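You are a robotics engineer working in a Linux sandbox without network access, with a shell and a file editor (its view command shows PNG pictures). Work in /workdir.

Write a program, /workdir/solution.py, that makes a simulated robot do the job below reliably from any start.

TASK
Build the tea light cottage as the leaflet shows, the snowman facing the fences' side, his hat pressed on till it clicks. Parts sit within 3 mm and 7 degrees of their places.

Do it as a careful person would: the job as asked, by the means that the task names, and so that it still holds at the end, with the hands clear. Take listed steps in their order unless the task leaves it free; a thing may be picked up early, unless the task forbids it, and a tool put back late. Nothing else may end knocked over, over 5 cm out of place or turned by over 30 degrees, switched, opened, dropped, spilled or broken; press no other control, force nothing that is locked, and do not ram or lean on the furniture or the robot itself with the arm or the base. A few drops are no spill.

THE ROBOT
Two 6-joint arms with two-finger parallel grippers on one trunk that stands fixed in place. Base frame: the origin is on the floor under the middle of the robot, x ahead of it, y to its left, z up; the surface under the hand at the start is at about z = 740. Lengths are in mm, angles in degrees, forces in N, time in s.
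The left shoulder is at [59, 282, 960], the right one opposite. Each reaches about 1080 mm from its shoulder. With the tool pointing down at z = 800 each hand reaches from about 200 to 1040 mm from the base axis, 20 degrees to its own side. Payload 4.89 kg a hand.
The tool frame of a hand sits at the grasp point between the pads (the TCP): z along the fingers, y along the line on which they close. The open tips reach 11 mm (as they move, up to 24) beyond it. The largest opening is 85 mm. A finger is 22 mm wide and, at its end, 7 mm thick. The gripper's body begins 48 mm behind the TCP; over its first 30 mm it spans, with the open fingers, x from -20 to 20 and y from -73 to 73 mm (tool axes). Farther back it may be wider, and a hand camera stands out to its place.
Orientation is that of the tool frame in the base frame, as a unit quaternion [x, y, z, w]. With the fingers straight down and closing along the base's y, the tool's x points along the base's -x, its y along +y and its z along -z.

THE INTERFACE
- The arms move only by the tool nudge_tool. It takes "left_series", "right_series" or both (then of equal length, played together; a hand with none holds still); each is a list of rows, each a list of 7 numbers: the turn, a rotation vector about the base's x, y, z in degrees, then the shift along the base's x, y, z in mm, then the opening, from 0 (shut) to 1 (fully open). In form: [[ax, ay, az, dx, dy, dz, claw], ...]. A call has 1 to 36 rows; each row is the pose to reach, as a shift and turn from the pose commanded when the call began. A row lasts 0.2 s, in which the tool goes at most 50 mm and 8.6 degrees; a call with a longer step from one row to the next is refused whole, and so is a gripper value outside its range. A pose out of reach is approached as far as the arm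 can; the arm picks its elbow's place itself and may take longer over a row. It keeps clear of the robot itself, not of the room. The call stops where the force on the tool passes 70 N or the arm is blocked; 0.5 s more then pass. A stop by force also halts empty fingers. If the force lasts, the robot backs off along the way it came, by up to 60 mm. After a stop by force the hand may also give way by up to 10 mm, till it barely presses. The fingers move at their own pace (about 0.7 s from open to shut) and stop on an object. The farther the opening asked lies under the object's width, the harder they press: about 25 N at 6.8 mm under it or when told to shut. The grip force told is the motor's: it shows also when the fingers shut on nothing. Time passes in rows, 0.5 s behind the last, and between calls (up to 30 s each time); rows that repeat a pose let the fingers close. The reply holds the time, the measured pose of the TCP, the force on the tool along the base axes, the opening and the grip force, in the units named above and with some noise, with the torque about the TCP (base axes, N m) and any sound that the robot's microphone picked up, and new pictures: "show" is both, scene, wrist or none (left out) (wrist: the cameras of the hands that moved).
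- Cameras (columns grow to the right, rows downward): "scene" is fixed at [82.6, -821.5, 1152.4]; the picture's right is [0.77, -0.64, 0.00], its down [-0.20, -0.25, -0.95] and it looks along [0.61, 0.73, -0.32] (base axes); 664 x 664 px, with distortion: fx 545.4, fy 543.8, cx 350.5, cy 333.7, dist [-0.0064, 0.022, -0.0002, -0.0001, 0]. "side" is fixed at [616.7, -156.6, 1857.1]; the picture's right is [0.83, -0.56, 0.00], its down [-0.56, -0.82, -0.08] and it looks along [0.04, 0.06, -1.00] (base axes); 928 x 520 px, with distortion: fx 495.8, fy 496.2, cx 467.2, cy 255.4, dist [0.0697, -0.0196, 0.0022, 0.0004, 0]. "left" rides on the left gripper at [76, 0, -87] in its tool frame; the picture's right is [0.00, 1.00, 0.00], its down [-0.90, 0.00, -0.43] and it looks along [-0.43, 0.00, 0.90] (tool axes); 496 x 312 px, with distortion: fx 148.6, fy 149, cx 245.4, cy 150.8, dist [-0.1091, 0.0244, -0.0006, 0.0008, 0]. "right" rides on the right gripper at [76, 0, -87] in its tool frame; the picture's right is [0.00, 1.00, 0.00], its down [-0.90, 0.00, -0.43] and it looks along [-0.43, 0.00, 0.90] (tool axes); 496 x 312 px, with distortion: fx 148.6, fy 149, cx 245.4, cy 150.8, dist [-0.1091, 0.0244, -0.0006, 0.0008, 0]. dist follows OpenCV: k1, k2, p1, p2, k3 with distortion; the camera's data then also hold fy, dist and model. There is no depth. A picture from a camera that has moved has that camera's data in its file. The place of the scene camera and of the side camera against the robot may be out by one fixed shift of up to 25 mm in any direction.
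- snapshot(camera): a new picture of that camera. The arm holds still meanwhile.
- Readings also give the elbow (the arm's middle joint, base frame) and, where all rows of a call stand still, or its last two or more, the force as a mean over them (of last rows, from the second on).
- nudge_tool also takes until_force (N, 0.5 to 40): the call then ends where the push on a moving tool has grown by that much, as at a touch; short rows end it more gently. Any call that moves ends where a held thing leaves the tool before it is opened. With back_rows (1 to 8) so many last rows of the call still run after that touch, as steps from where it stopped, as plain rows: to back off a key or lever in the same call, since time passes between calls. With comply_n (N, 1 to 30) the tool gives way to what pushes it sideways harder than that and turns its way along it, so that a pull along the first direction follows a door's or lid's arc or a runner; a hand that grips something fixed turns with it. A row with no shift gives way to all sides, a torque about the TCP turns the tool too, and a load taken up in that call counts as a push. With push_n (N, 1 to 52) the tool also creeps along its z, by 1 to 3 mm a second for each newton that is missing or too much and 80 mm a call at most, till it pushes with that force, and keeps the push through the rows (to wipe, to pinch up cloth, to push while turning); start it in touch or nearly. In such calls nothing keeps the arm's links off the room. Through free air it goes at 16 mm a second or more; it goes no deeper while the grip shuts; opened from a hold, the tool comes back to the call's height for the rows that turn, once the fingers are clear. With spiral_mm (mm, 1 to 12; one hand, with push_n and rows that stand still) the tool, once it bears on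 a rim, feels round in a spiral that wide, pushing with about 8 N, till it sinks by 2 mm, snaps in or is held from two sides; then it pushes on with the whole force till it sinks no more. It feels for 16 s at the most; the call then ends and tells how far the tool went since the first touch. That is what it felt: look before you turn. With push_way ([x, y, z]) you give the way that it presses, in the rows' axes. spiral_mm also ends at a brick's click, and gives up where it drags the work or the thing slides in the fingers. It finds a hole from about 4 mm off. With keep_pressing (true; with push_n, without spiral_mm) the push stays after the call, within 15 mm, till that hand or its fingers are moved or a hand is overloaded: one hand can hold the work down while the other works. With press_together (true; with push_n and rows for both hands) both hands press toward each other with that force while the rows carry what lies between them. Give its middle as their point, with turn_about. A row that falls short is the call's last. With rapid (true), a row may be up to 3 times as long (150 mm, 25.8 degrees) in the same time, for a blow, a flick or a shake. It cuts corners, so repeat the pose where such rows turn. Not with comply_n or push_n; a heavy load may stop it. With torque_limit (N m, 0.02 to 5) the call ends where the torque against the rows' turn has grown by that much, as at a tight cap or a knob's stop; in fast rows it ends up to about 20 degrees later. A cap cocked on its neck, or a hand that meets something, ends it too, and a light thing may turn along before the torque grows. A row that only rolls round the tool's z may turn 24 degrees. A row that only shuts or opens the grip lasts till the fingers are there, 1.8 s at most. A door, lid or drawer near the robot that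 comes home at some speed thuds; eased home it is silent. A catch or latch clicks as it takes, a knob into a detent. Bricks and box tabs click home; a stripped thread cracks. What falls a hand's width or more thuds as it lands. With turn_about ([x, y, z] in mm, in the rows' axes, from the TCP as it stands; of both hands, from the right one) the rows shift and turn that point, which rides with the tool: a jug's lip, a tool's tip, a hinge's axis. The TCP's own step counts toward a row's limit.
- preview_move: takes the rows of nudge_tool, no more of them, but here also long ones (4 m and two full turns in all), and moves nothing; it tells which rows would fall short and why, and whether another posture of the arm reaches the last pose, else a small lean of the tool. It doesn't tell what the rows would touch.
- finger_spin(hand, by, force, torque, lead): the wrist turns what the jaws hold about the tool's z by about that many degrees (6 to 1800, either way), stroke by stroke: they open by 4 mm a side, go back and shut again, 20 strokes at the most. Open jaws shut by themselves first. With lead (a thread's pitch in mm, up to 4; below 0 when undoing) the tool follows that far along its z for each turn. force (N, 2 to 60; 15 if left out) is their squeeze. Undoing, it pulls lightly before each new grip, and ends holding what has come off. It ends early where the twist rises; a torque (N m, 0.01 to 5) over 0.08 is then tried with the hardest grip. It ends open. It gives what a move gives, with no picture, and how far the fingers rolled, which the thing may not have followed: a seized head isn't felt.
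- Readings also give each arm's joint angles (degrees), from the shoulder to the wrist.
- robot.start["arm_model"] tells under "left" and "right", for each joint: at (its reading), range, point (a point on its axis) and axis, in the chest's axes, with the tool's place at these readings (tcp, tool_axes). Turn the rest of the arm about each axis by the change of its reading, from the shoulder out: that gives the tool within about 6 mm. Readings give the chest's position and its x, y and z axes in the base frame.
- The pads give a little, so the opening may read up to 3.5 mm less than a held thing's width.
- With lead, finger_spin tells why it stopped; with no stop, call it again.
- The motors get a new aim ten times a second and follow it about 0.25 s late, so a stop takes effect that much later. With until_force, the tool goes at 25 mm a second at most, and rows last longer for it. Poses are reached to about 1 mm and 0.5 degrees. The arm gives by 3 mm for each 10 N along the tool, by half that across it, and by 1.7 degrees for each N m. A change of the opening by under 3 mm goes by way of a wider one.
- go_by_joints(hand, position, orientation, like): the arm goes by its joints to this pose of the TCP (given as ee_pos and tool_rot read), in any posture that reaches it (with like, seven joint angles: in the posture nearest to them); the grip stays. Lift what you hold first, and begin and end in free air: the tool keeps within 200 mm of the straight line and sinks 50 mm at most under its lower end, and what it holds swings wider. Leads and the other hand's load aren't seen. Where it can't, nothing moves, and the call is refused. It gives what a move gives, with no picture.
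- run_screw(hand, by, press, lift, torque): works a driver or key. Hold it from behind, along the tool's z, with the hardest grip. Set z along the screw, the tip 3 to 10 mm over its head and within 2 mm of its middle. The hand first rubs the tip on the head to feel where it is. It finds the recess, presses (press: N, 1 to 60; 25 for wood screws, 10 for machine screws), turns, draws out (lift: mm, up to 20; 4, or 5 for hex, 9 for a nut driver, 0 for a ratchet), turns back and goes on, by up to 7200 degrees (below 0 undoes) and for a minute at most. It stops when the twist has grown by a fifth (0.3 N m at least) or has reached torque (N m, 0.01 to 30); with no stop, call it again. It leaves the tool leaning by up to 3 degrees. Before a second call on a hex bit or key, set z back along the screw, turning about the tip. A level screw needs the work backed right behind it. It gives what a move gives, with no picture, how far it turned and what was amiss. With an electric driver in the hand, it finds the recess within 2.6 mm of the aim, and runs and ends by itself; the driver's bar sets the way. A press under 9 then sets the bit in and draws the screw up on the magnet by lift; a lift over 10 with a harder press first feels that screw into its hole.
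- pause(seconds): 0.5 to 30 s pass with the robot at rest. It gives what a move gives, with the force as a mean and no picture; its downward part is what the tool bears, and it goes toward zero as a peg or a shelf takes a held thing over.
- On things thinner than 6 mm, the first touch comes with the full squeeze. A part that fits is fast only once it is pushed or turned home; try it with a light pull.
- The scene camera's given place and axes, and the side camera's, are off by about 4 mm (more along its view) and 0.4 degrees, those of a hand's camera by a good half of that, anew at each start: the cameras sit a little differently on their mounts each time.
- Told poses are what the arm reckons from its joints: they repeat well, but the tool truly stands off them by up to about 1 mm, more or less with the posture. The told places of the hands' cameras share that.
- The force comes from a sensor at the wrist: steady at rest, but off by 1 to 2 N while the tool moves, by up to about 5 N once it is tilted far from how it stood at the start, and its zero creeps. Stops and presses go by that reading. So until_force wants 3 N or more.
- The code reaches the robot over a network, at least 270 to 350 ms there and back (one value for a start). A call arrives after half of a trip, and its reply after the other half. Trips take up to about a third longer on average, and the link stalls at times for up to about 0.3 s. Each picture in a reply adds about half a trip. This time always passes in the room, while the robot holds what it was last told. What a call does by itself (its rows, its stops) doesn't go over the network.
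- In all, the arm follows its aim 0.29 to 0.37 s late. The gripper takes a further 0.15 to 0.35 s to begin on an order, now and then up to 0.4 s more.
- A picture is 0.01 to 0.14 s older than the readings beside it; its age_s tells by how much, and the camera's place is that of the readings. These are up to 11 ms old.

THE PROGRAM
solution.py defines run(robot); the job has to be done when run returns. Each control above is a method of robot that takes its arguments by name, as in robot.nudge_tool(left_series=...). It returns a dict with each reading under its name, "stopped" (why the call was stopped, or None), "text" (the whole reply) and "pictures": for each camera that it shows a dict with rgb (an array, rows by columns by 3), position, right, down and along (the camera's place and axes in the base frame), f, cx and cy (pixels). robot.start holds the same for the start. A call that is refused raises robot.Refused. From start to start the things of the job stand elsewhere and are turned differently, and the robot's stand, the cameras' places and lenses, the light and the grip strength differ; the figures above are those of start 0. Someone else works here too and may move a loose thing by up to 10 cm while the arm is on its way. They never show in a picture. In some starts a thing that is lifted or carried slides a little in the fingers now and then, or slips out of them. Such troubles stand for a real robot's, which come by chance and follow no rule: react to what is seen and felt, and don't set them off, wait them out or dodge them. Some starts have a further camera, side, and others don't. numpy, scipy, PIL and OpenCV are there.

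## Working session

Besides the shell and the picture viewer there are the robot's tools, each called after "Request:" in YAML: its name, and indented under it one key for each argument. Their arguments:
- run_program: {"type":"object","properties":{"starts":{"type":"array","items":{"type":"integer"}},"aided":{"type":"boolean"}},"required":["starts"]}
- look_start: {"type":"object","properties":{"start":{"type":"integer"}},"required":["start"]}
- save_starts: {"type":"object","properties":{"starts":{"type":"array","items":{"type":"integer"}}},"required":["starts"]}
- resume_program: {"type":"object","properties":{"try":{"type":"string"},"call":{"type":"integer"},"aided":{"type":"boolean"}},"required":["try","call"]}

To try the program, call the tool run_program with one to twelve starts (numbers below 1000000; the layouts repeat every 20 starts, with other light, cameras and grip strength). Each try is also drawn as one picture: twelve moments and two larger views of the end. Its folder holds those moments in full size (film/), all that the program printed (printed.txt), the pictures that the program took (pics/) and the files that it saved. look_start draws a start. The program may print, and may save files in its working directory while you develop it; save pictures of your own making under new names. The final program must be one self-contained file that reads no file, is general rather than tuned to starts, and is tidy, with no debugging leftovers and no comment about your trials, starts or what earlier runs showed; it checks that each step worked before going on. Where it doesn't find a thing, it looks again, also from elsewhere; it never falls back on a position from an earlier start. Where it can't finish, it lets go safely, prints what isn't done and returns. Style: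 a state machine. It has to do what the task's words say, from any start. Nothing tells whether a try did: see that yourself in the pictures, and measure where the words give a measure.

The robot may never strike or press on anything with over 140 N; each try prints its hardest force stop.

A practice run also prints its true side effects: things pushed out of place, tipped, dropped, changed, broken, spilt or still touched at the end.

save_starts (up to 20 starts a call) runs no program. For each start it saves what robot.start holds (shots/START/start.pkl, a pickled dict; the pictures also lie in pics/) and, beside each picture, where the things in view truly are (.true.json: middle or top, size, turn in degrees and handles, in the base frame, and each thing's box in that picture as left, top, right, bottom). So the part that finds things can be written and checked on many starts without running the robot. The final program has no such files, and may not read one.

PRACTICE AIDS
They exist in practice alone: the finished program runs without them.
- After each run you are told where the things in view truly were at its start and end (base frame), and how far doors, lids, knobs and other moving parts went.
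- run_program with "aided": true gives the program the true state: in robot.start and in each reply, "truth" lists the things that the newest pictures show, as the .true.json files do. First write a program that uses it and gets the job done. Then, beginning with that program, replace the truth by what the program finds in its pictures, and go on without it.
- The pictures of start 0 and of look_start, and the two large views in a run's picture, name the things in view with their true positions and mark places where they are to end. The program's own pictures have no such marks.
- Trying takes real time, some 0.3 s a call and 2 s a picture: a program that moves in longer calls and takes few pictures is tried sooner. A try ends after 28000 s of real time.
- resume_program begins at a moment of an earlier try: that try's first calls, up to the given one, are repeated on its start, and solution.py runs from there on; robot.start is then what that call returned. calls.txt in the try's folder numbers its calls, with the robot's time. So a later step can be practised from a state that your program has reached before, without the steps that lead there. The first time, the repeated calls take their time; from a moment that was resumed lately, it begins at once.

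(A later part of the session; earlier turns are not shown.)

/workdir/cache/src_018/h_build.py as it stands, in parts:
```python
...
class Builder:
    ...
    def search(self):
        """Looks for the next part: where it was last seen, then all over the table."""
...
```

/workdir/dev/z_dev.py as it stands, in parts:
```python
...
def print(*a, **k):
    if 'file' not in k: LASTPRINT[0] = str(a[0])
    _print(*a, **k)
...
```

Request:
run_program:
  starts: [22,23,25,26,27,28]
  aided: true

```text
start 22: the program ran to its end; ended at 1450 s after 395 calls; force stops 0; side effects: none; picture: runs/018_start22/film.png
truly, at the start (base frame, mm): cottage plinth middle [705.0, -35.0, 752.0], turned -89.0 degrees; battery tea light middle [615.0, -378.0, 773.0], turned 45.0 degrees; grooved corner post middle [521.0, 351.0, 789.0], turned -77.0 degrees; grooved corner post middle [534.0, 290.0, 789.0], turned -77.0 degrees; grooved corner post middle [548.0, 230.0, 789.0], turned -77.0 degrees; grooved corner post middle [562.0, 169.0, 789.0], turned -77.0 degrees; door gable middle [715.0, 238.0, 807.0], turned -77.0 degrees; window gable middle [689.0, 355.0, 807.0], turned -77.0 degrees; cottage side wall middle [642.0, 221.0, 785.0], turned -77.0 degrees; standing fir middle [776.0, -250.0, 796.0], turned -90.0 degrees; picket fence middle [656.0, -250.0, 768.0], turned -90.0 degrees; cottage side wall middle [616.0, 338.0, 785.0], turned -77.0 degrees; standing fir middle [716.0, -250.0, 796.0], turned -90.0 degrees; picket fence middle [601.0, -250.0, 768.0], turned -90.0 degrees; gingham roof middle [820.0, -405.0, 791.0], turned 49.0 degrees; red chimney middle [472.0, -125.0, 754.0], turned 48.0 degrees
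truly, at the end (base frame, mm): cottage plinth middle [705.0, -35.0, 752.0], turned -89.0 degrees; battery tea light middle [727.0, -35.0, 777.0], turned 41.0 degrees; grooved corner post middle [686.0, 10.0, 792.0], turned -91.0 degrees; grooved corner post middle [687.0, -81.0, 792.0], turned 1.0 degrees; grooved corner post middle [766.0, 11.0, 792.0], turned 180.0 degrees; grooved corner post middle [767.0, -80.0, 792.0], turned 91.0 degrees; door gable middle [686.0, -36.0, 821.0], turned -89.0 degrees; window gable middle [766.0, -35.0, 821.0], turned -89.0 degrees; cottage side wall middle [727.0, -80.0, 799.0], turned 1.0 degrees; standing fir middle [751.0, -135.0, 799.0], turned -89.0 degrees; picket fence middle [636.0, -124.0, 772.0], turned -89.0 degrees; cottage side wall middle [726.0, 10.0, 799.0], turned -178.0 degrees; standing fir middle [748.0, 66.0, 799.0], turned -89.0 degrees; picket fence middle [634.0, 52.0, 772.0], turned -89.0 degrees; gingham roof middle [726.0, -35.0, 869.0], turned 91.0 degrees; red chimney middle [727.0, -35.0, 915.0], turned 1.0 degrees
Step 5: the post has slipped.
Step 5: the post is not in its place.
Step 6: the window gable has slipped.
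The cottage is built.

start 23: the program ran to its end; ended at 1451 s after 393 calls; force stops 0; side effects: none; picture: runs/018_start23/film.png
truly, at the start (base frame, mm): cottage plinth middle [631.0, 139.0, 752.0], turned -164.0 degrees; battery tea light middle [634.0, -273.0, 773.0], turned 168.0 degrees; grooved corner post middle [650.0, 517.0, 789.0], turned -98.0 degrees; grooved corner post middle [641.0, 456.0, 789.0], turned -98.0 degrees; grooved corner post middle [632.0, 395.0, 789.0], turned -98.0 degrees; grooved corner post middle [624.0, 333.0, 789.0], turned -98.0 degrees; door gable middle [792.0, 342.0, 807.0], turned -98.0 degrees; window gable middle [809.0, 461.0, 807.0], turned -98.0 degrees; cottage side wall middle [717.0, 353.0, 785.0], turned -98.0 degrees; standing fir middle [873.0, -96.0, 796.0], turned -89.0 degrees; picket fence middle [753.0, -99.0, 768.0], turned -89.0 degrees; cottage side wall middle [734.0, 472.0, 785.0], turned -98.0 degrees; standing fir middle [813.0, -98.0, 796.0], turned -89.0 degrees; picket fence middle [698.0, -101.0, 768.0], turned -89.0 degrees; gingham roof middle [816.0, -235.0, 800.0], turned -89.0 degrees; red chimney middle [581.0, -144.0, 754.0], turned -177.0 degrees
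truly, at the end (base frame, mm): cottage plinth middle [631.0, 139.0, 752.0], turned -164.0 degrees; battery tea light middle [637.0, 118.0, 777.0], turned 176.0 degrees; grooved corner post middle [692.0, 92.0, 792.0], turned 106.0 degrees; grooved corner post middle [605.0, 68.0, 792.0], turned 16.0 degrees; grooved corner post middle [584.0, 144.0, 792.0], turned -74.0 degrees; grooved corner post middle [670.0, 169.0, 792.0], turned -165.0 degrees; door gable middle [626.0, 157.0, 821.0], turned -164.0 degrees; window gable middle [649.0, 80.0, 821.0], turned 16.0 degrees; cottage side wall middle [680.0, 131.0, 799.0], turned -74.0 degrees; standing fir middle [547.0, 69.0, 799.0], turned -163.0 degrees; picket fence middle [527.0, 183.0, 772.0], turned -164.0 degrees; cottage side wall middle [595.0, 106.0, 799.0], turned -74.0 degrees; standing fir middle [739.0, 123.0, 799.0], turned -164.0 degrees; picket fence middle [697.0, 231.0, 772.0], turned -164.0 degrees; gingham roof middle [637.0, 118.0, 869.0], turned -164.0 degrees; red chimney middle [637.0, 118.0, 915.0], turned -163.0 degrees
Step 10: the snowman has slipped.
The cottage is built.

start 25: the program ran to its end; ended at 1153 s after 322 calls; force stops 0; side effects: none; picture: runs/018_start25/film.png
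truly, at the start (base frame, mm): cottage plinth middle [473.0, 57.0, 752.0], turned 1.0 degrees; battery tea light middle [641.0, -114.0, 757.0], turned 53.0 degrees; grooved corner post middle [534.0, 397.0, 789.0], turned -91.0 degrees; grooved corner post middle [533.0, 335.0, 789.0], turned -91.0 degrees; grooved corner post middle [532.0, 273.0, 789.0], turned -91.0 degrees; grooved corner post middle [531.0, 211.0, 789.0], turned -91.0 degrees; door gable middle [697.0, 242.0, 807.0], turned -91.0 degrees; window gable middle [699.0, 362.0, 807.0], turned -91.0 degrees; cottage side wall middle [622.0, 243.0, 785.0], turned -91.0 degrees; standing fir middle [726.0, -200.0, 796.0], turned -90.0 degrees; picket fence middle [606.0, -200.0, 768.0], turned -90.0 degrees; cottage side wall middle [624.0, 363.0, 785.0], turned -91.0 degrees; standing fir middle [666.0, -200.0, 796.0], turned -90.0 degrees; picket fence middle [551.0, -200.0, 768.0], turned -90.0 degrees; gingham roof middle [775.0, -341.0, 791.0], turned 129.0 degrees; red chimney middle [481.0, -104.0, 754.0], turned 28.0 degrees
truly, at the end (base frame, mm): cottage plinth middle [473.0, 57.0, 752.0], turned 1.0 degrees; battery tea light middle [473.0, 79.0, 777.0], turned 56.0 degrees; grooved corner post middle [428.0, 38.0, 792.0], turned 1.0 degrees; grooved corner post middle [519.0, 40.0, 792.0], turned 91.0 degrees; grooved corner post middle [517.0, 120.0, 792.0], turned -180.0 degrees; grooved corner post middle [427.0, 118.0, 792.0], turned -90.0 degrees; door gable middle [474.0, 39.0, 821.0], turned -179.0 degrees; window gable middle [473.0, 119.0, 821.0], turned 1.0 degrees; cottage side wall middle [518.0, 80.0, 799.0], turned -89.0 degrees; standing fir middle [572.0, 104.0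, 799.0], turned 1.0 degrees; picket fence middle [562.0, -12.0, 772.0], turned -179.0 degrees; cottage side wall middle [428.0, 77.0, 799.0], turned -89.0 degrees; standing fir middle [373.0, 101.0, 799.0], turned -178.0 degrees; picket fence middle [387.0, -15.0, 772.0], turned 1.0 degrees; gingham roof middle [474.0, 79.0, 869.0], turned -179.0 degrees; red chimney middle [473.0, 80.0, 915.0], turned 1.0 degrees
The cottage is built.

start 26: the program ran to its end; ended at 1132 s after 319 calls; force stops 0; side effects: none; picture: runs/018_start26/film.png
truly, at the start (base frame, mm): cottage plinth middle [643.0, 18.0, 752.0], turned 158.0 degrees; battery tea light middle [591.0, -440.0, 757.0], turned 175.0 degrees; grooved corner post middle [532.0, 388.0, 789.0], turned -74.0 degrees; grooved corner post middle [549.0, 328.0, 789.0], turned -74.0 degrees; grooved corner post middle [566.0, 268.0, 789.0], turned -74.0 degrees; grooved corner post middle [583.0, 209.0, 789.0], turned -74.0 degrees; door gable middle [732.0, 286.0, 807.0], turned -74.0 degrees; window gable middle [699.0, 401.0, 807.0], turned -74.0 degrees; cottage side wall middle [660.0, 265.0, 785.0], turned -74.0 degrees; standing fir middle [767.0, -191.0, 796.0], turned -89.0 degrees; picket fence middle [647.0, -193.0, 768.0], turned -89.0 degrees; cottage side wall middle [627.0, 381.0, 785.0], turned -74.0 degrees; standing fir middle [707.0, -192.0, 796.0], turned -89.0 degrees; picket fence middle [592.0, -194.0, 768.0], turned -89.0 degrees; gingham roof middle [787.0, -318.0, 791.0], turned 151.0 degrees; red chimney middle [624.0, -298.0, 770.0], turned -122.0 degrees
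truly, at the end (base frame, mm): cottage plinth middle [643.0, 18.0, 752.0], turned 158.0 degrees; battery tea light middle [635.0, -2.0, 777.0], turned 169.0 degrees; grooved corner post middle [692.0, 17.0, 792.0], turned 157.0 degrees; grooved corner post middle [608.0, 52.0, 792.0], turned -113.0 degrees; grooved corner post middle [577.0, -22.0, 792.0], turned -22.0 degrees; grooved corner post middle [661.0, -56.0, 792.0], turned 68.0 degrees; door gable middle [650.0, 35.0, 821.0], turned -22.0 degrees; window gable middle [620.0, -39.0, 821.0], turned 157.0 degrees; cottage side wall middle [593.0, 15.0, 799.0], turned -113.0 degrees; standing fir middle [533.0, 15.0, 799.0], turned -22.0 degrees; picket fence middle [588.0, 116.0, 772.0], turned -22.0 degrees; cottage side wall middle [676.0, -19.0, 799.0], turned -112.0 degrees; standing fir middle [718.0, -62.0, 799.0], turned -22.0 degrees; picket fence middle [751.0, 49.0, 772.0], turned -22.0 degrees; gingham roof middle [635.0, -2.0, 869.0], turned 158.0 degrees; red chimney middle [635.0, -2.0, 915.0], turned -112.0 degrees
The cottage is built.

start 27: the program ran to its end; ended at 1430 s after 326 calls; force stops 0; side effects: none; picture: runs/018_start27/film.png
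truly, at the start (base frame, mm): cottage plinth middle [592.0, -39.0, 752.0], turned 14.0 degrees; battery tea light middle [640.0, -493.0, 757.0], turned 180.0 degrees; grooved corner post middle [497.0, 323.0, 789.0], turned -75.0 degrees; grooved corner post middle [513.0, 263.0, 789.0], turned -75.0 degrees; grooved corner post middle [529.0, 203.0, 789.0], turned -75.0 degrees; grooved corner post middle [545.0, 143.0, 789.0], turned -75.0 degrees; door gable middle [696.0, 218.0, 807.0], turned -75.0 degrees; window gable middle [665.0, 334.0, 807.0], turned -75.0 degrees; cottage side wall middle [624.0, 199.0, 785.0], turned -75.0 degrees; standing fir middle [722.0, -229.0, 796.0], turned -88.0 degrees; picket fence middle [602.0, -234.0, 768.0], turned -88.0 degrees; cottage side wall middle [593.0, 315.0, 785.0], turned -75.0 degrees; standing fir middle [662.0, -232.0, 796.0], turned -88.0 degrees; picket fence middle [547.0, -237.0, 768.0], turned -88.0 degrees; gingham roof middle [526.0, -511.0, 791.0], turned 84.0 degrees; red chimney middle [483.0, -295.0, 770.0], turned 75.0 degrees
truly, at the end (base frame, mm): cottage plinth middle [592.0, -39.0, 752.0], turned 14.0 degrees; battery tea light middle [586.0, -18.0, 777.0], turned -174.0 degrees; grooved corner post middle [552.0, -68.0, 792.0], turned 14.0 degrees; grooved corner post middle [640.0, -46.0, 792.0], turned 99.0 degrees; grooved corner post middle [621.0, 32.0, 792.0], turned -166.0 degrees; grooved corner post middle [533.0, 10.0, 792.0], turned -76.0 degrees; door gable middle [596.0, -57.0, 821.0], turned 15.0 degrees; window gable middle [577.0, 21.0, 821.0], turned 14.0 degrees; cottage side wall middle [596.0, -14.0, 792.0], turned -76.0 degrees; standing fir middle [722.0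, -229.0, 796.0], turned -88.0 degrees; picket fence middle [602.0, -234.0, 768.0], turned -88.0 degrees; cottage side wall middle [543.0, -28.0, 799.0], turned -76.0 degrees; standing fir middle [662.0, -232.0, 796.0], turned -88.0 degrees; picket fence middle [547.0, -237.0, 768.0], turned -88.0 degrees; gingham roof middle [526.0, -511.0, 791.0], turned 84.0 degrees; red chimney middle [483.0, -295.0, 770.0], turned 75.0 degrees
Step 3: the post has slipped.
Step 3: the post is not in its place.
Step 9: the side wall is not in its place.
Step 9: the side wall lies otherwise than it seemed.
Step 9: there is no way to grip the side wall.
Step 9: the side wall lies otherwise than it seemed.
Step 9: there is no way to grip the side wall.
Step 9: the side wall lies otherwise than it seemed.
Step 9: there is no way to grip the side wall.
Step 9: the fingers met something over the side wall.
Step 9: the fingers did not close on the side wall.
Step 9: the fingers met something over the side wall.
Step 9: the fingers met something over the side wall.
Step 9: the side wall lies otherwise than it seemed.
Not done: side wall, snowman, hat, roof, chimney, fir, fir, fence, fence.

start 28: the program ran to its end; ended at 1235 s after 342 calls; force stops 0; side effects: none; picture: runs/018_start28/film.png
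truly, at the start (base frame, mm): cottage plinth middle [700.0, 1.0, 752.0], turned -93.0 degrees; battery tea light middle [532.0, -453.0, 757.0], turned -161.0 degrees; grooved corner post middle [540.0, 392.0, 789.0], turned -77.0 degrees; grooved corner post middle [553.0, 331.0, 789.0], turned -77.0 degrees; grooved corner post middle [566.0, 271.0, 789.0], turned -77.0 degrees; grooved corner post middle [580.0, 210.0, 789.0], turned -77.0 degrees; door gable middle [734.0, 278.0, 807.0], turned -77.0 degrees; window gable middle [708.0, 395.0, 807.0], turned -77.0 degrees; cottage side wall middle [661.0, 262.0, 785.0], turned -77.0 degrees; standing fir middle [766.0, -204.0, 796.0], turned -89.0 degrees; picket fence middle [646.0, -206.0, 768.0], turned -89.0 degrees; cottage side wall middle [635.0, 379.0, 785.0], turned -77.0 degrees; standing fir middle [706.0, -205.0, 796.0], turned -89.0 degrees; picket fence middle [591.0, -207.0, 768.0], turned -89.0 degrees; gingham roof middle [740.0, -435.0, 791.0], turned -28.0 degrees; red chimney middle [536.0, -277.0, 770.0], turned -152.0 degrees
truly, at the end (base frame, mm): cottage plinth middle [700.0, 1.0, 752.0], turned -93.0 degrees; battery tea light middle [722.0, 0.0, 777.0], turned -160.0 degrees; grooved corner post middle [684.0, 47.0, 792.0], turned -93.0 degrees; grooved corner post middle [680.0, -43.0, 792.0], turned -4.0 degrees; grooved corner post middle [760.0, -47.0, 792.0], turned 88.0 degrees; grooved corner post middle [764.0, 43.0, 792.0], turned 177.0 degrees; door gable middle [682.0, 2.0, 821.0], turned -93.0 degrees; window gable middle [762.0, -2.0, 821.0], turned -92.0 degrees; cottage side wall middle [720.0, -45.0, 799.0], turned -2.0 degrees; standing fir middle [741.0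, -101.0, 799.0], turned 88.0 degrees; picket fence middle [626.0, -84.0, 772.0], turned -93.0 degrees; cottage side wall middle [724.0, 45.0, 799.0], turned -3.0 degrees; standing fir middle [749.0, 99.0, 799.0], turned -92.0 degrees; picket fence middle [634.0, 92.0, 772.0], turned -92.0 degrees; gingham roof middle [722.0, 0.0, 869.0], turned -93.0 degrees; red chimney middle [723.0, 0.0, 915.0], turned 178.0 degrees
Step 2: the post has slipped.
The cottage is built.
```

```bash
cd /workdir; grep -n "===" runs/018_start27/dev.txt | head -30; awk '/=== 2 post/,/=== 3 post/' runs/018_start27/dev.txt | cut -c1-200
```

```text
31:c21 choose->LOOK 1s === 0 tea light right cost 1.8 final True
58:c40 choose->LOOK 0s === 1 post left cost 1.4 final True
76:c59 choose->LOOK 0s === 2 post left cost 1.6 final True
83:c71 choose->LOOK 0s === 2 post left cost 7.3 final True
115:c95 choose->LOOK 0s === 2 post right cost 1.4 final True
139:c116 choose->LOOK 0s === 3 post left cost 1.4 final True
157:c135 choose->LOOK 0s === 4 post left cost 1.3 final True
171:c150 choose->LOOK 0s === 5 window gable left cost 1.4 final True
201:c178 choose->LOOK 0s === 6 door gable left cost 1.6 final True
215:c194 choose->LOOK 0s === 7 side wall left cost 1.4 final True
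229:c210 choose->LOOK 0s === 8 side wall left cost 1.4 final True
266:c243 choose->LOOK 0s === 8 side wall right cost 1.5 final True
283:c253 choose->LOOK 0s === 8 side wall right cost 1.4 final True
307:c263 choose->LOOK 0s === 8 side wall right cost 2.3 final True
314:c271 choose->LOOK 0s === 8 side wall right cost 1.4 final True
340:c281 choose->LOOK 0s === 8 side wall left cost 2.0 final True
357:c295 choose->LOOK 0s === 8 side wall right cost 1.9 final True
379:c307 choose->LOOK 0s === 8 side wall right cost 3.0 final True
397:c317 choose->LOOK 0s === 8 side wall left cost 3.1 final True
c59 choose->LOOK 0s === 2 post left cost 1.6 final True
c61 look->PICK 0s [512.7 262.7 745.9] l0 [err [-0.2 -0.2 -0.1] yaw -0 tilt 0/0] slant 0 w20
c66 pick->CARRY 0s w 20.0
    c67 [] z959.4 F[0.4, -0.9, -0.2] T[0.14, 0.05, -0.02] w0.0 stopped in row 10 (left hand): the held thing left the tool; the commanded pose is now the measured one 
c68 recover->SEARCH 0s Step 3: the post has slipped.
    best post sh0.39 g68 [437.5 284.5 750.2] l90 3s
c71 search->CHOOSE 5s 
c71 choose->LOOK 0s === 2 post left cost 7.3 final True
    settle post sh0.39 [436.9 284.2 750.1] 0 l90
    settle post sh0.39 [436.9 284.2 750.1] 0 l90
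    settle post sh0.21 [437.6 187.8 750. ] 135 l90
    settle post sh-1.57 [446.8 231.7 740.1] -29 l0
    settle post sh-1.47 [449.7 228.9 741.5] 154 l6
    best post sh0.40 g78 [436.9 284.2 750. ] l90 2s
    settle post sh0.39 [436.9 284.2 750.1] 0 l90
    settle post sh0.38 [436.9 284.3 750. ] 0 l90
    settle post sh0.39 [436.9 284.3 750. ] 0 l90
    settle post sh0.18 [437.5 187.9 750. ] 111 l90
    settle post sh-1.70 [446.8 226.6 740.2] -25 l0
    settle post sh-1.64 [445.8 231.  739.8] -108 l0
    best post sh0.37 g81 [436.9 284.4 750. ] l90 3s
    settle post sh0.38 [436.9 284.3 750. ] 0 l90
c77 look->PICK 16s [436.9 284.3 750. ] l90 [err [-0.8 -0.7  0. ] yaw -3 tilt 90/90] slant 30 w20
    strayed False sh0.03
c82 pick->CARRY 0s w 20.0
    load foot[-1.6  0.1  1.2] rot[-0.1  0.1  0.1] [err [-0.5 -0.4 -0.9] yaw 0 tilt 0/0]
    place d[-0.4  0.3  0.1] q1.00
    load foot[-1.6  0.1  1.1] rot[-0.1  0.   0. ] [err [ 0.3 -0.4 -1.1] yaw 0 tilt 0/0]
    place d[-0.2  0.3  0.2] q0.96
    c89 [6] z834.3 F[-0.6, -1.1, -0.8] T[0.11, -0.21, 0.01] w20.0 F-STOP 
      landed [-0.4  0.  -2. ] 0.3 f6
c89 seat->CHECK 0s height -2.0 side [-0.4  0. ] 0.3
    place d[-0.1  0.3 -0. ] q0.74
    placed post d1.1 a89.7 [ 0.3  0.1 -1. ] [-0.5  0.1 89.7] q0.65
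    in_place False sh0.41
    place d[-0.3  0.9  0. ] q0.84
    placed post d0.8 a90.1 [-0.1 -0.5 -0.8] [-0.3  0.5 90.1] q0.65
    in_place False sh0.44
c95 recover->CHOOSE 0s Step 3: the post is not in its place.
c95 choose->LOOK 0s === 2 post right cost 1.4 final True
    settle post sh0.76 [639.7 -46.  749.5] -167 l0
    settle post sh0.76 [639.8 -46.  749.5] -167 l0
    settle post sh0.76 [639.7 -46.  749.5] -167 l0
    settle post sh0.76 [639.7 -46.  749.5] -167 l0
    settle post sh0.76 [639.7 -46.  749.5] -167 l0
    settle post sh0.76 [639.7 -46.  749.4] -167 l0
    settle post sh0.76 [639.7 -46.1 749.4] -167 l0
    settle post sh0.76 [639.7 -46.1 749.4] -167 l0
    settle post sh0.32 [641.9 -43.5 759.6] -42 l0
    settle post sh0.34 [636.9 -43.8 759.9] -11 l0
c103 look->PICK 16s [639.7 -46.  749.4] l0 [err [-0.3 -0.   0.4] yaw -1 tilt 0/0] slant 0 w20
c108 pick->CARRY 0s w 20.0
    load foot[-0.1  0.2  0. ] rot[-0.  -0.1  0.2] [err [0.5 0.2 0.9] yaw -0 tilt 0/0]
    place d[-0.1 -0.4  0.2] q0.87
    load foot[-0.1  0.1  0. ] rot[-0.  -0.   0.1] [err [-0.2 -0.3  1.2] yaw -0 tilt 0/0]
    place d[ 0.  -0.3  0.3] q0.84
    c113 [6] z833.9 F[0.0, -0.2, 1.1] T[-0.02, 0.02, 0.03] w20.0 F-STOP 
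      landed [-0.6 -0.1 -0.6] -0.0 f6
c113 seat->CHECK 0s height -0.6 side [-0.6 -0.1] -0.0
    place d[-0.3 -0.3 -0. ] q0.82
    placed post d0.1 a0.5 [-0.2 -0.2  0.1] [-0.4  0.3  0. ] q0.91
    in_place True sh0.70
c116 check->CHOOSE 0s 
c116 choose->LOOK 0s === 3 post left cost 1.4 final True
```

```bash
cd /workdir; awk '/=== 8 side wall/,0' runs/018_start27/dev.txt | cut -c1-200 | head -90
```

```text
c210 choose->LOOK 0s === 8 side wall left cost 1.4 final True
c212 look->PICK 0s [623.6 197.9 745.7] l0 [err [-0.4 -1.1 -0.3] yaw -0 tilt 0/0] slant 0 w6
c217 pick->CARRY 0s w 6.1
    load foot[-0.2  0.2 16.4] rot[-0.  -0.  -0.2] [err [ 0.8 -0.7  0.7] yaw 0 tilt 0/1]
    place d[ 0.7 -0.4 -0.4] q0.78
    load foot[-0.2  0.1 17.2] rot[ 0.   0.  -0.2] [err [-0.4 -1.  -1.1] yaw -0 tilt 1/1]
    place d[ 0.6 -1.  -0.4] q0.83
    c221 [3] z934.3 F[-0.4, -0.3, 0.4] T[0.03, -0.05, 0.0] w6.1 F-STOP 
      landed [-0.3 -0.4 74.6] 0.0 f3
c222 seat->ALIGN 0s height 82.4 side [-0.2 -0.5] 0.0
    load foot[0.  0.1 0.9] rot[-0.   0.  -0.1] [err [ 0.4 -1.  15.3] yaw -0 tilt 1/1]
    place d[ 0.6 -1.2 -0.4] q0.82
    c225 [3] z934.0 F[0.1, -0.6, 1.3] T[0.03, 0.02, 0.0] w6.1 F-STOP 
      landed [-0.3  1.5 90.7] -0.2 f3
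c226 seat->ALIGN 0s height 96.8 side [-0.6 -0.2] -0.2
    c227 [12] z933.7 F[-0.2, -0.4, 0.5] T[0.05, -0.02, 0.0] w6.1 F-STOP 
    load foot[ 0.   0.1 -1.9] rot[-0.  0. -0.] [err [ 2.2 -0.5 17.7] yaw -0 tilt 1/5]
    place d[ 0.5 -1.1 -0.5] q0.79
    c229 [3] z931.9 F[0.1, -0.1, 1.3] T[-0.02, -0.02, -0.01] w6.4 F-STOP 
      landed [ 0.1  1.9 91.4] -0.1 f3
c230 seat->ALIGN 0s height 97.0 side [-0.5 -0.3] -0.1
    load foot[-0.3  0.2 16.4] rot[-0.  -0.   0.1] [err [ 5.1  0.2 -1.4] yaw -0 tilt 1/9]
    place d[ 0.5 -0.8 -0.5] q0.79
    c233 [3] z932.4 F[0.3, -0.4, -0.1] T[0.01, 0.08, 0.0] w6.1 F-STOP 
      landed [-1.1 -0.5 73.7] -0.2 f3
    c234 [5] z931.9 F[-0.2, -0.4, -1.3] T[0.05, -0.03, 0.01] w6.4 F-STOP 
      landed [-1.2 -0.5 73.2] -0.2 f5
    c237 [6] z858.3 F[-0.4, -0.8, -0.1] T[0.03, 0.0, 0.01] w6.1 F-STOP 
      landed [-0.7 -0.1 -0.4] -0.0 f6
c237 seat->CHECK 0s height -0.4 side [-0.7 -0.1] -0.0
    place d[ 0.6 -0.9 -0.3] q0.80
    placed side wall d0.6 a1.0 [-0.  -0.1 -0.6] [ 0.1  0.2 -1. ] q0.33
    in_place False sh-19.20
    place d[ 0.2 -0.7 -0.4] q0.76
    placed side wall d1.3 a1.1 [-0.7 -0.6 -1.2] [-0.3  1.  -0.4] q0.34
    in_place False sh-3.56
c243 recover->CHOOSE 0s Step 9: the side wall is not in its place.
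c243 choose->LOOK 0s === 8 side wall right cost 1.5 final True
    settle side wall sh-0.51 [622.  -17.5 750.1] -80 l0
    settle side wall sh0.29 [600.5 -13.9 760. ] 94 l0
    settle side wall sh0.29 [600.5 -13.9 760. ] -86 l0
    settle side wall sh0.32 [601.7 -23.9 759.9] 68 l0
    settle side wall sh0.33 [601.8 -23.2 760. ] -112 l0
    best side wall sh0.75 g1691 [618.7  -8.3 762.6] l39 3s
    settle side wall sh0.75 [618.8  -8.5 762.4] 104 l39
    settle side wall sh0.40 [596.8 -14.6 760. ] 85 l0
    settle side wall sh0.40 [596.4 -14.  760. ] -93 l0
    settle side wall sh0.42 [587.6 -15.6 750. ] 117 l0
    settle side wall sh0.43 [587.5 -15.7 750. ] -63 l0
c249 recover->CHOOSE 0s Step 9: the side wall lies otherwise than it seemed.
c249 recover->CHOOSE 0s Step 9: there is no way to grip the side wall.
c249 choose->SEARCH 0s 
    best side wall sh0.60 g728 [578.8 -17.6 760. ] l0 4s
c253 search->CHOOSE 5s 
c253 choose->LOOK 0s === 8 side wall right cost 1.4 final True
    settle side wall sh0.54 [586.9 -12.7 764.3] -71 l6
    settle side wall sh0.55 [584.4 -20.  760. ] 89 l0
    settle side wall sh0.56 [584.3 -19.3 760. ] -94 l0
    settle side wall sh0.51 [585.2 -20.4 750. ] 80 l0
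    settle side wall sh0.51 [585.3 -20.4 750. ] -100 l0
    best side wall sh0.53 g898 [577.9  24.5 763. ] l90 3s
    settle side wall sh0.53 [577.9  24.4 763. ] 14 l90
    settle side wall sh0.55 [584.6 -19.5 760. ] 88 l0
    settle side wall sh0.56 [584.5 -19.4 760. ] -92 l0
    settle side wall sh0.54 [585.7 -18.2 760. ] 82 l0
    settle side wall sh0.54 [585.8 -18.1 760. ] -98 l0
    settle side wall sh0.51 [589.6 -16.2 759.4] -66 l7
    settle side wall sh0.45 [597.5 -54.1 763. ] -166 l90
    settle side wall sh0.47 [577.9  24.4 763. ] 14 l90
    settle side wall sh0.42 [588.  -15.7 750.1] 92 l0
    settle side wall sh0.43 [587.9 -15.7 750.1] -87 l0
    best side wall sh0.81 g1862 [619.1  -8.3 762.1] l38 5s
    settle side wall sh0.81 [619.1  -8.3 762.2] 104 l39
c259 recover->CHOOSE 0s Step 9: the side wall lies otherwise than it seemed.
c259 recover->CHOOSE 0s Step 9: there is no way to grip the side wall.
c259 choose->SEARCH 0s 
    best side wall sh0.61 g818 [595.9 -12.8 755.4] l16 3s
c263 search->CHOOSE 5s 
c263 choose->LOOK 0s === 8 side wall right cost 2.3 final True
    settle side wall sh0.83 [618.7  -8.6 762.4] 104 l39
c267 recover->CHOOSE 0s Step 9: the side wall lies otherwise than it seemed.
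c267 recover->CHOOSE 0s Step 9: there is no way to grip the side wall.
c267 choose->SEARCH 0s 
    best side wall sh0.62 g767 [578.8 -17.7 760. ] l0 3s
c271 search->CHOOSE 4s 
c271 choose->LOOK 0s === 8 side wall right cost 1.4 final True
    settle side wall sh0.53 [587.4 -13.  761.4] 106 l5
    settle side wall sh0.56 [584.5 -19.3 760. ] 86 l0
    settle side wall sh0.56 [584.6 -19.7 760.1] -93 l0
    settle side wall sh0.54 [585.3 -18.8 760. ] 81 l0
```

View /workdir/runs/018_start27/film.png

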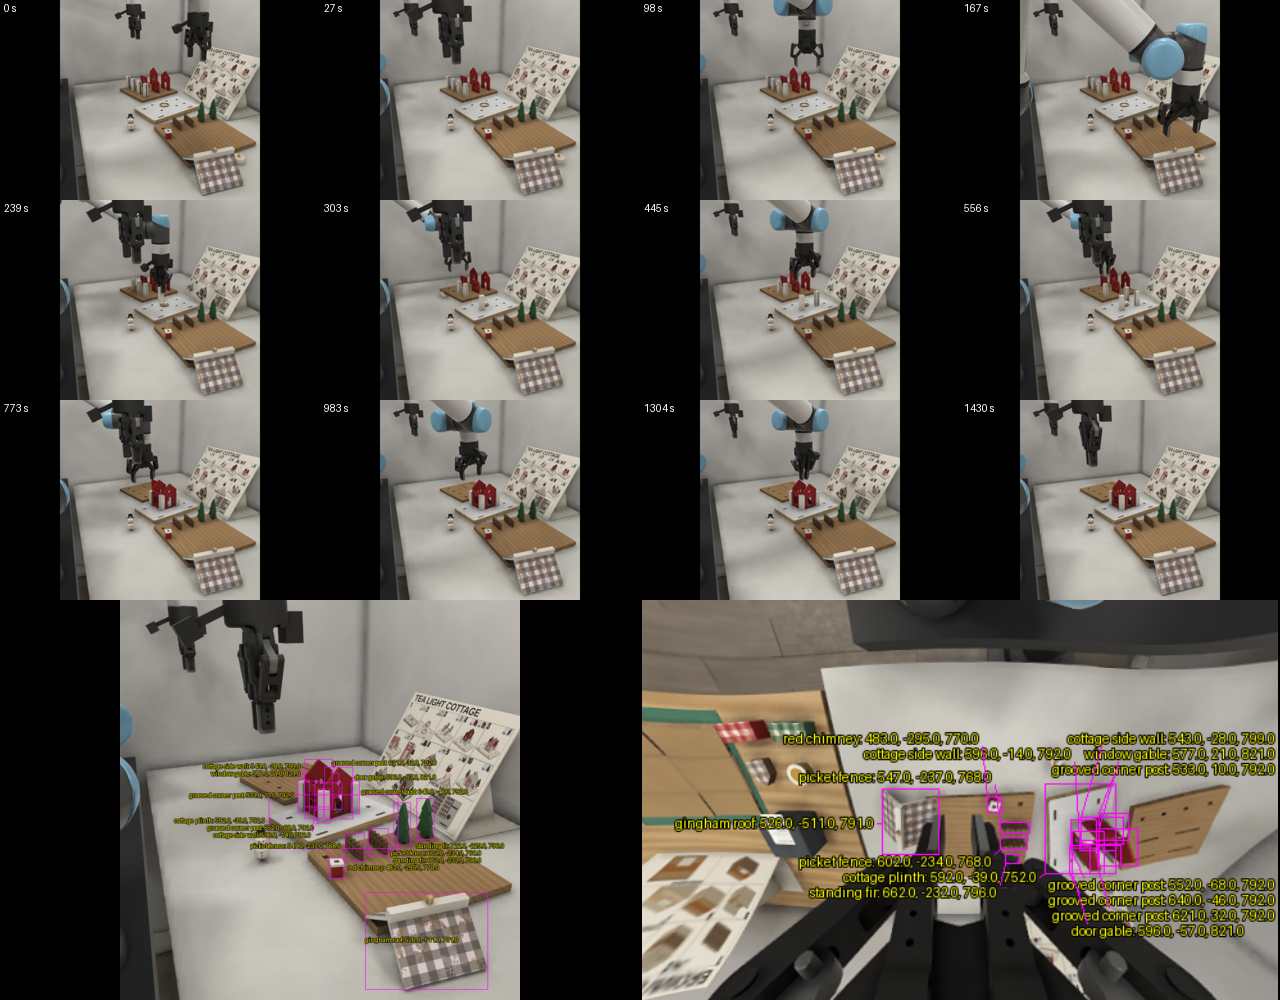

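```bash
cd /workdir; python3 - <<'E'
import glob,re
from collections import defaultdict
S=defaultdict(list); D=defaultdict(int); N=defaultdict(int)
for f in sorted(glob.glob('runs/01[2-8]_*/dev.txt')):
    name=None; got=[]
    for l in open(f):
        m=re.search(r'=== \d+ (.*) (left|right)',l)
        if m: name=m.group(1)
        if 'pick->CARRY' in l: N[name]+=1; got=[]
        m=re.search(r'load foot\[([^\]]*)\]',l)
        if m:
            v=[float(x) for x in m.group(1).split()]; d=(v[0]**2+v[2]**2)**.5
            if d>3 and not any(abs(d-g)<2 for g in got): got.append(d); S[name].append(f"{d:.0f}({f[6:8]}/{f.split('start')[1].split('/')[0]})")
        m=re.search(r'the (.*) has slipped',l)
        if m: D[m.group(1)]+=1
for k in N: print(k,N[k],'drops',D[k],' '.join(S[k]))
E
```

```text
tea light 30 drops 0 5(14/12)
post 134 drops 9 3(17/21) 4(17/22) 3(17/30) 4(18/22)
window gable 30 drops 1 
door gable 32 drops 2 10(14/10) 7(14/13) 8(15/14) 22(16/19) 25(16/19) 5(16/30) 7(16/33) 3(17/20) 5(17/30) 4(18/25) 6(18/27)
side wall 59 drops 4 4(16/19) 5(17/21) 6(17/30) 16(18/27)
snowman 38 drops 3 4(16/20) 4(16/30) 5(18/26) 4(18/28)
hat 29 drops 1 9(14/10)
roof 26 drops 0 5(14/15) 7(15/11) 6(15/17) 4(15/18) 7(16/3) 5(18/25)
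chimney 27 drops 2 
fir 48 drops 0 3(15/17) 5(17/20) 3(18/22) 7(18/28)
fence 50 drops 1 7(14/15) 10(14/15) 4(17/20)
```

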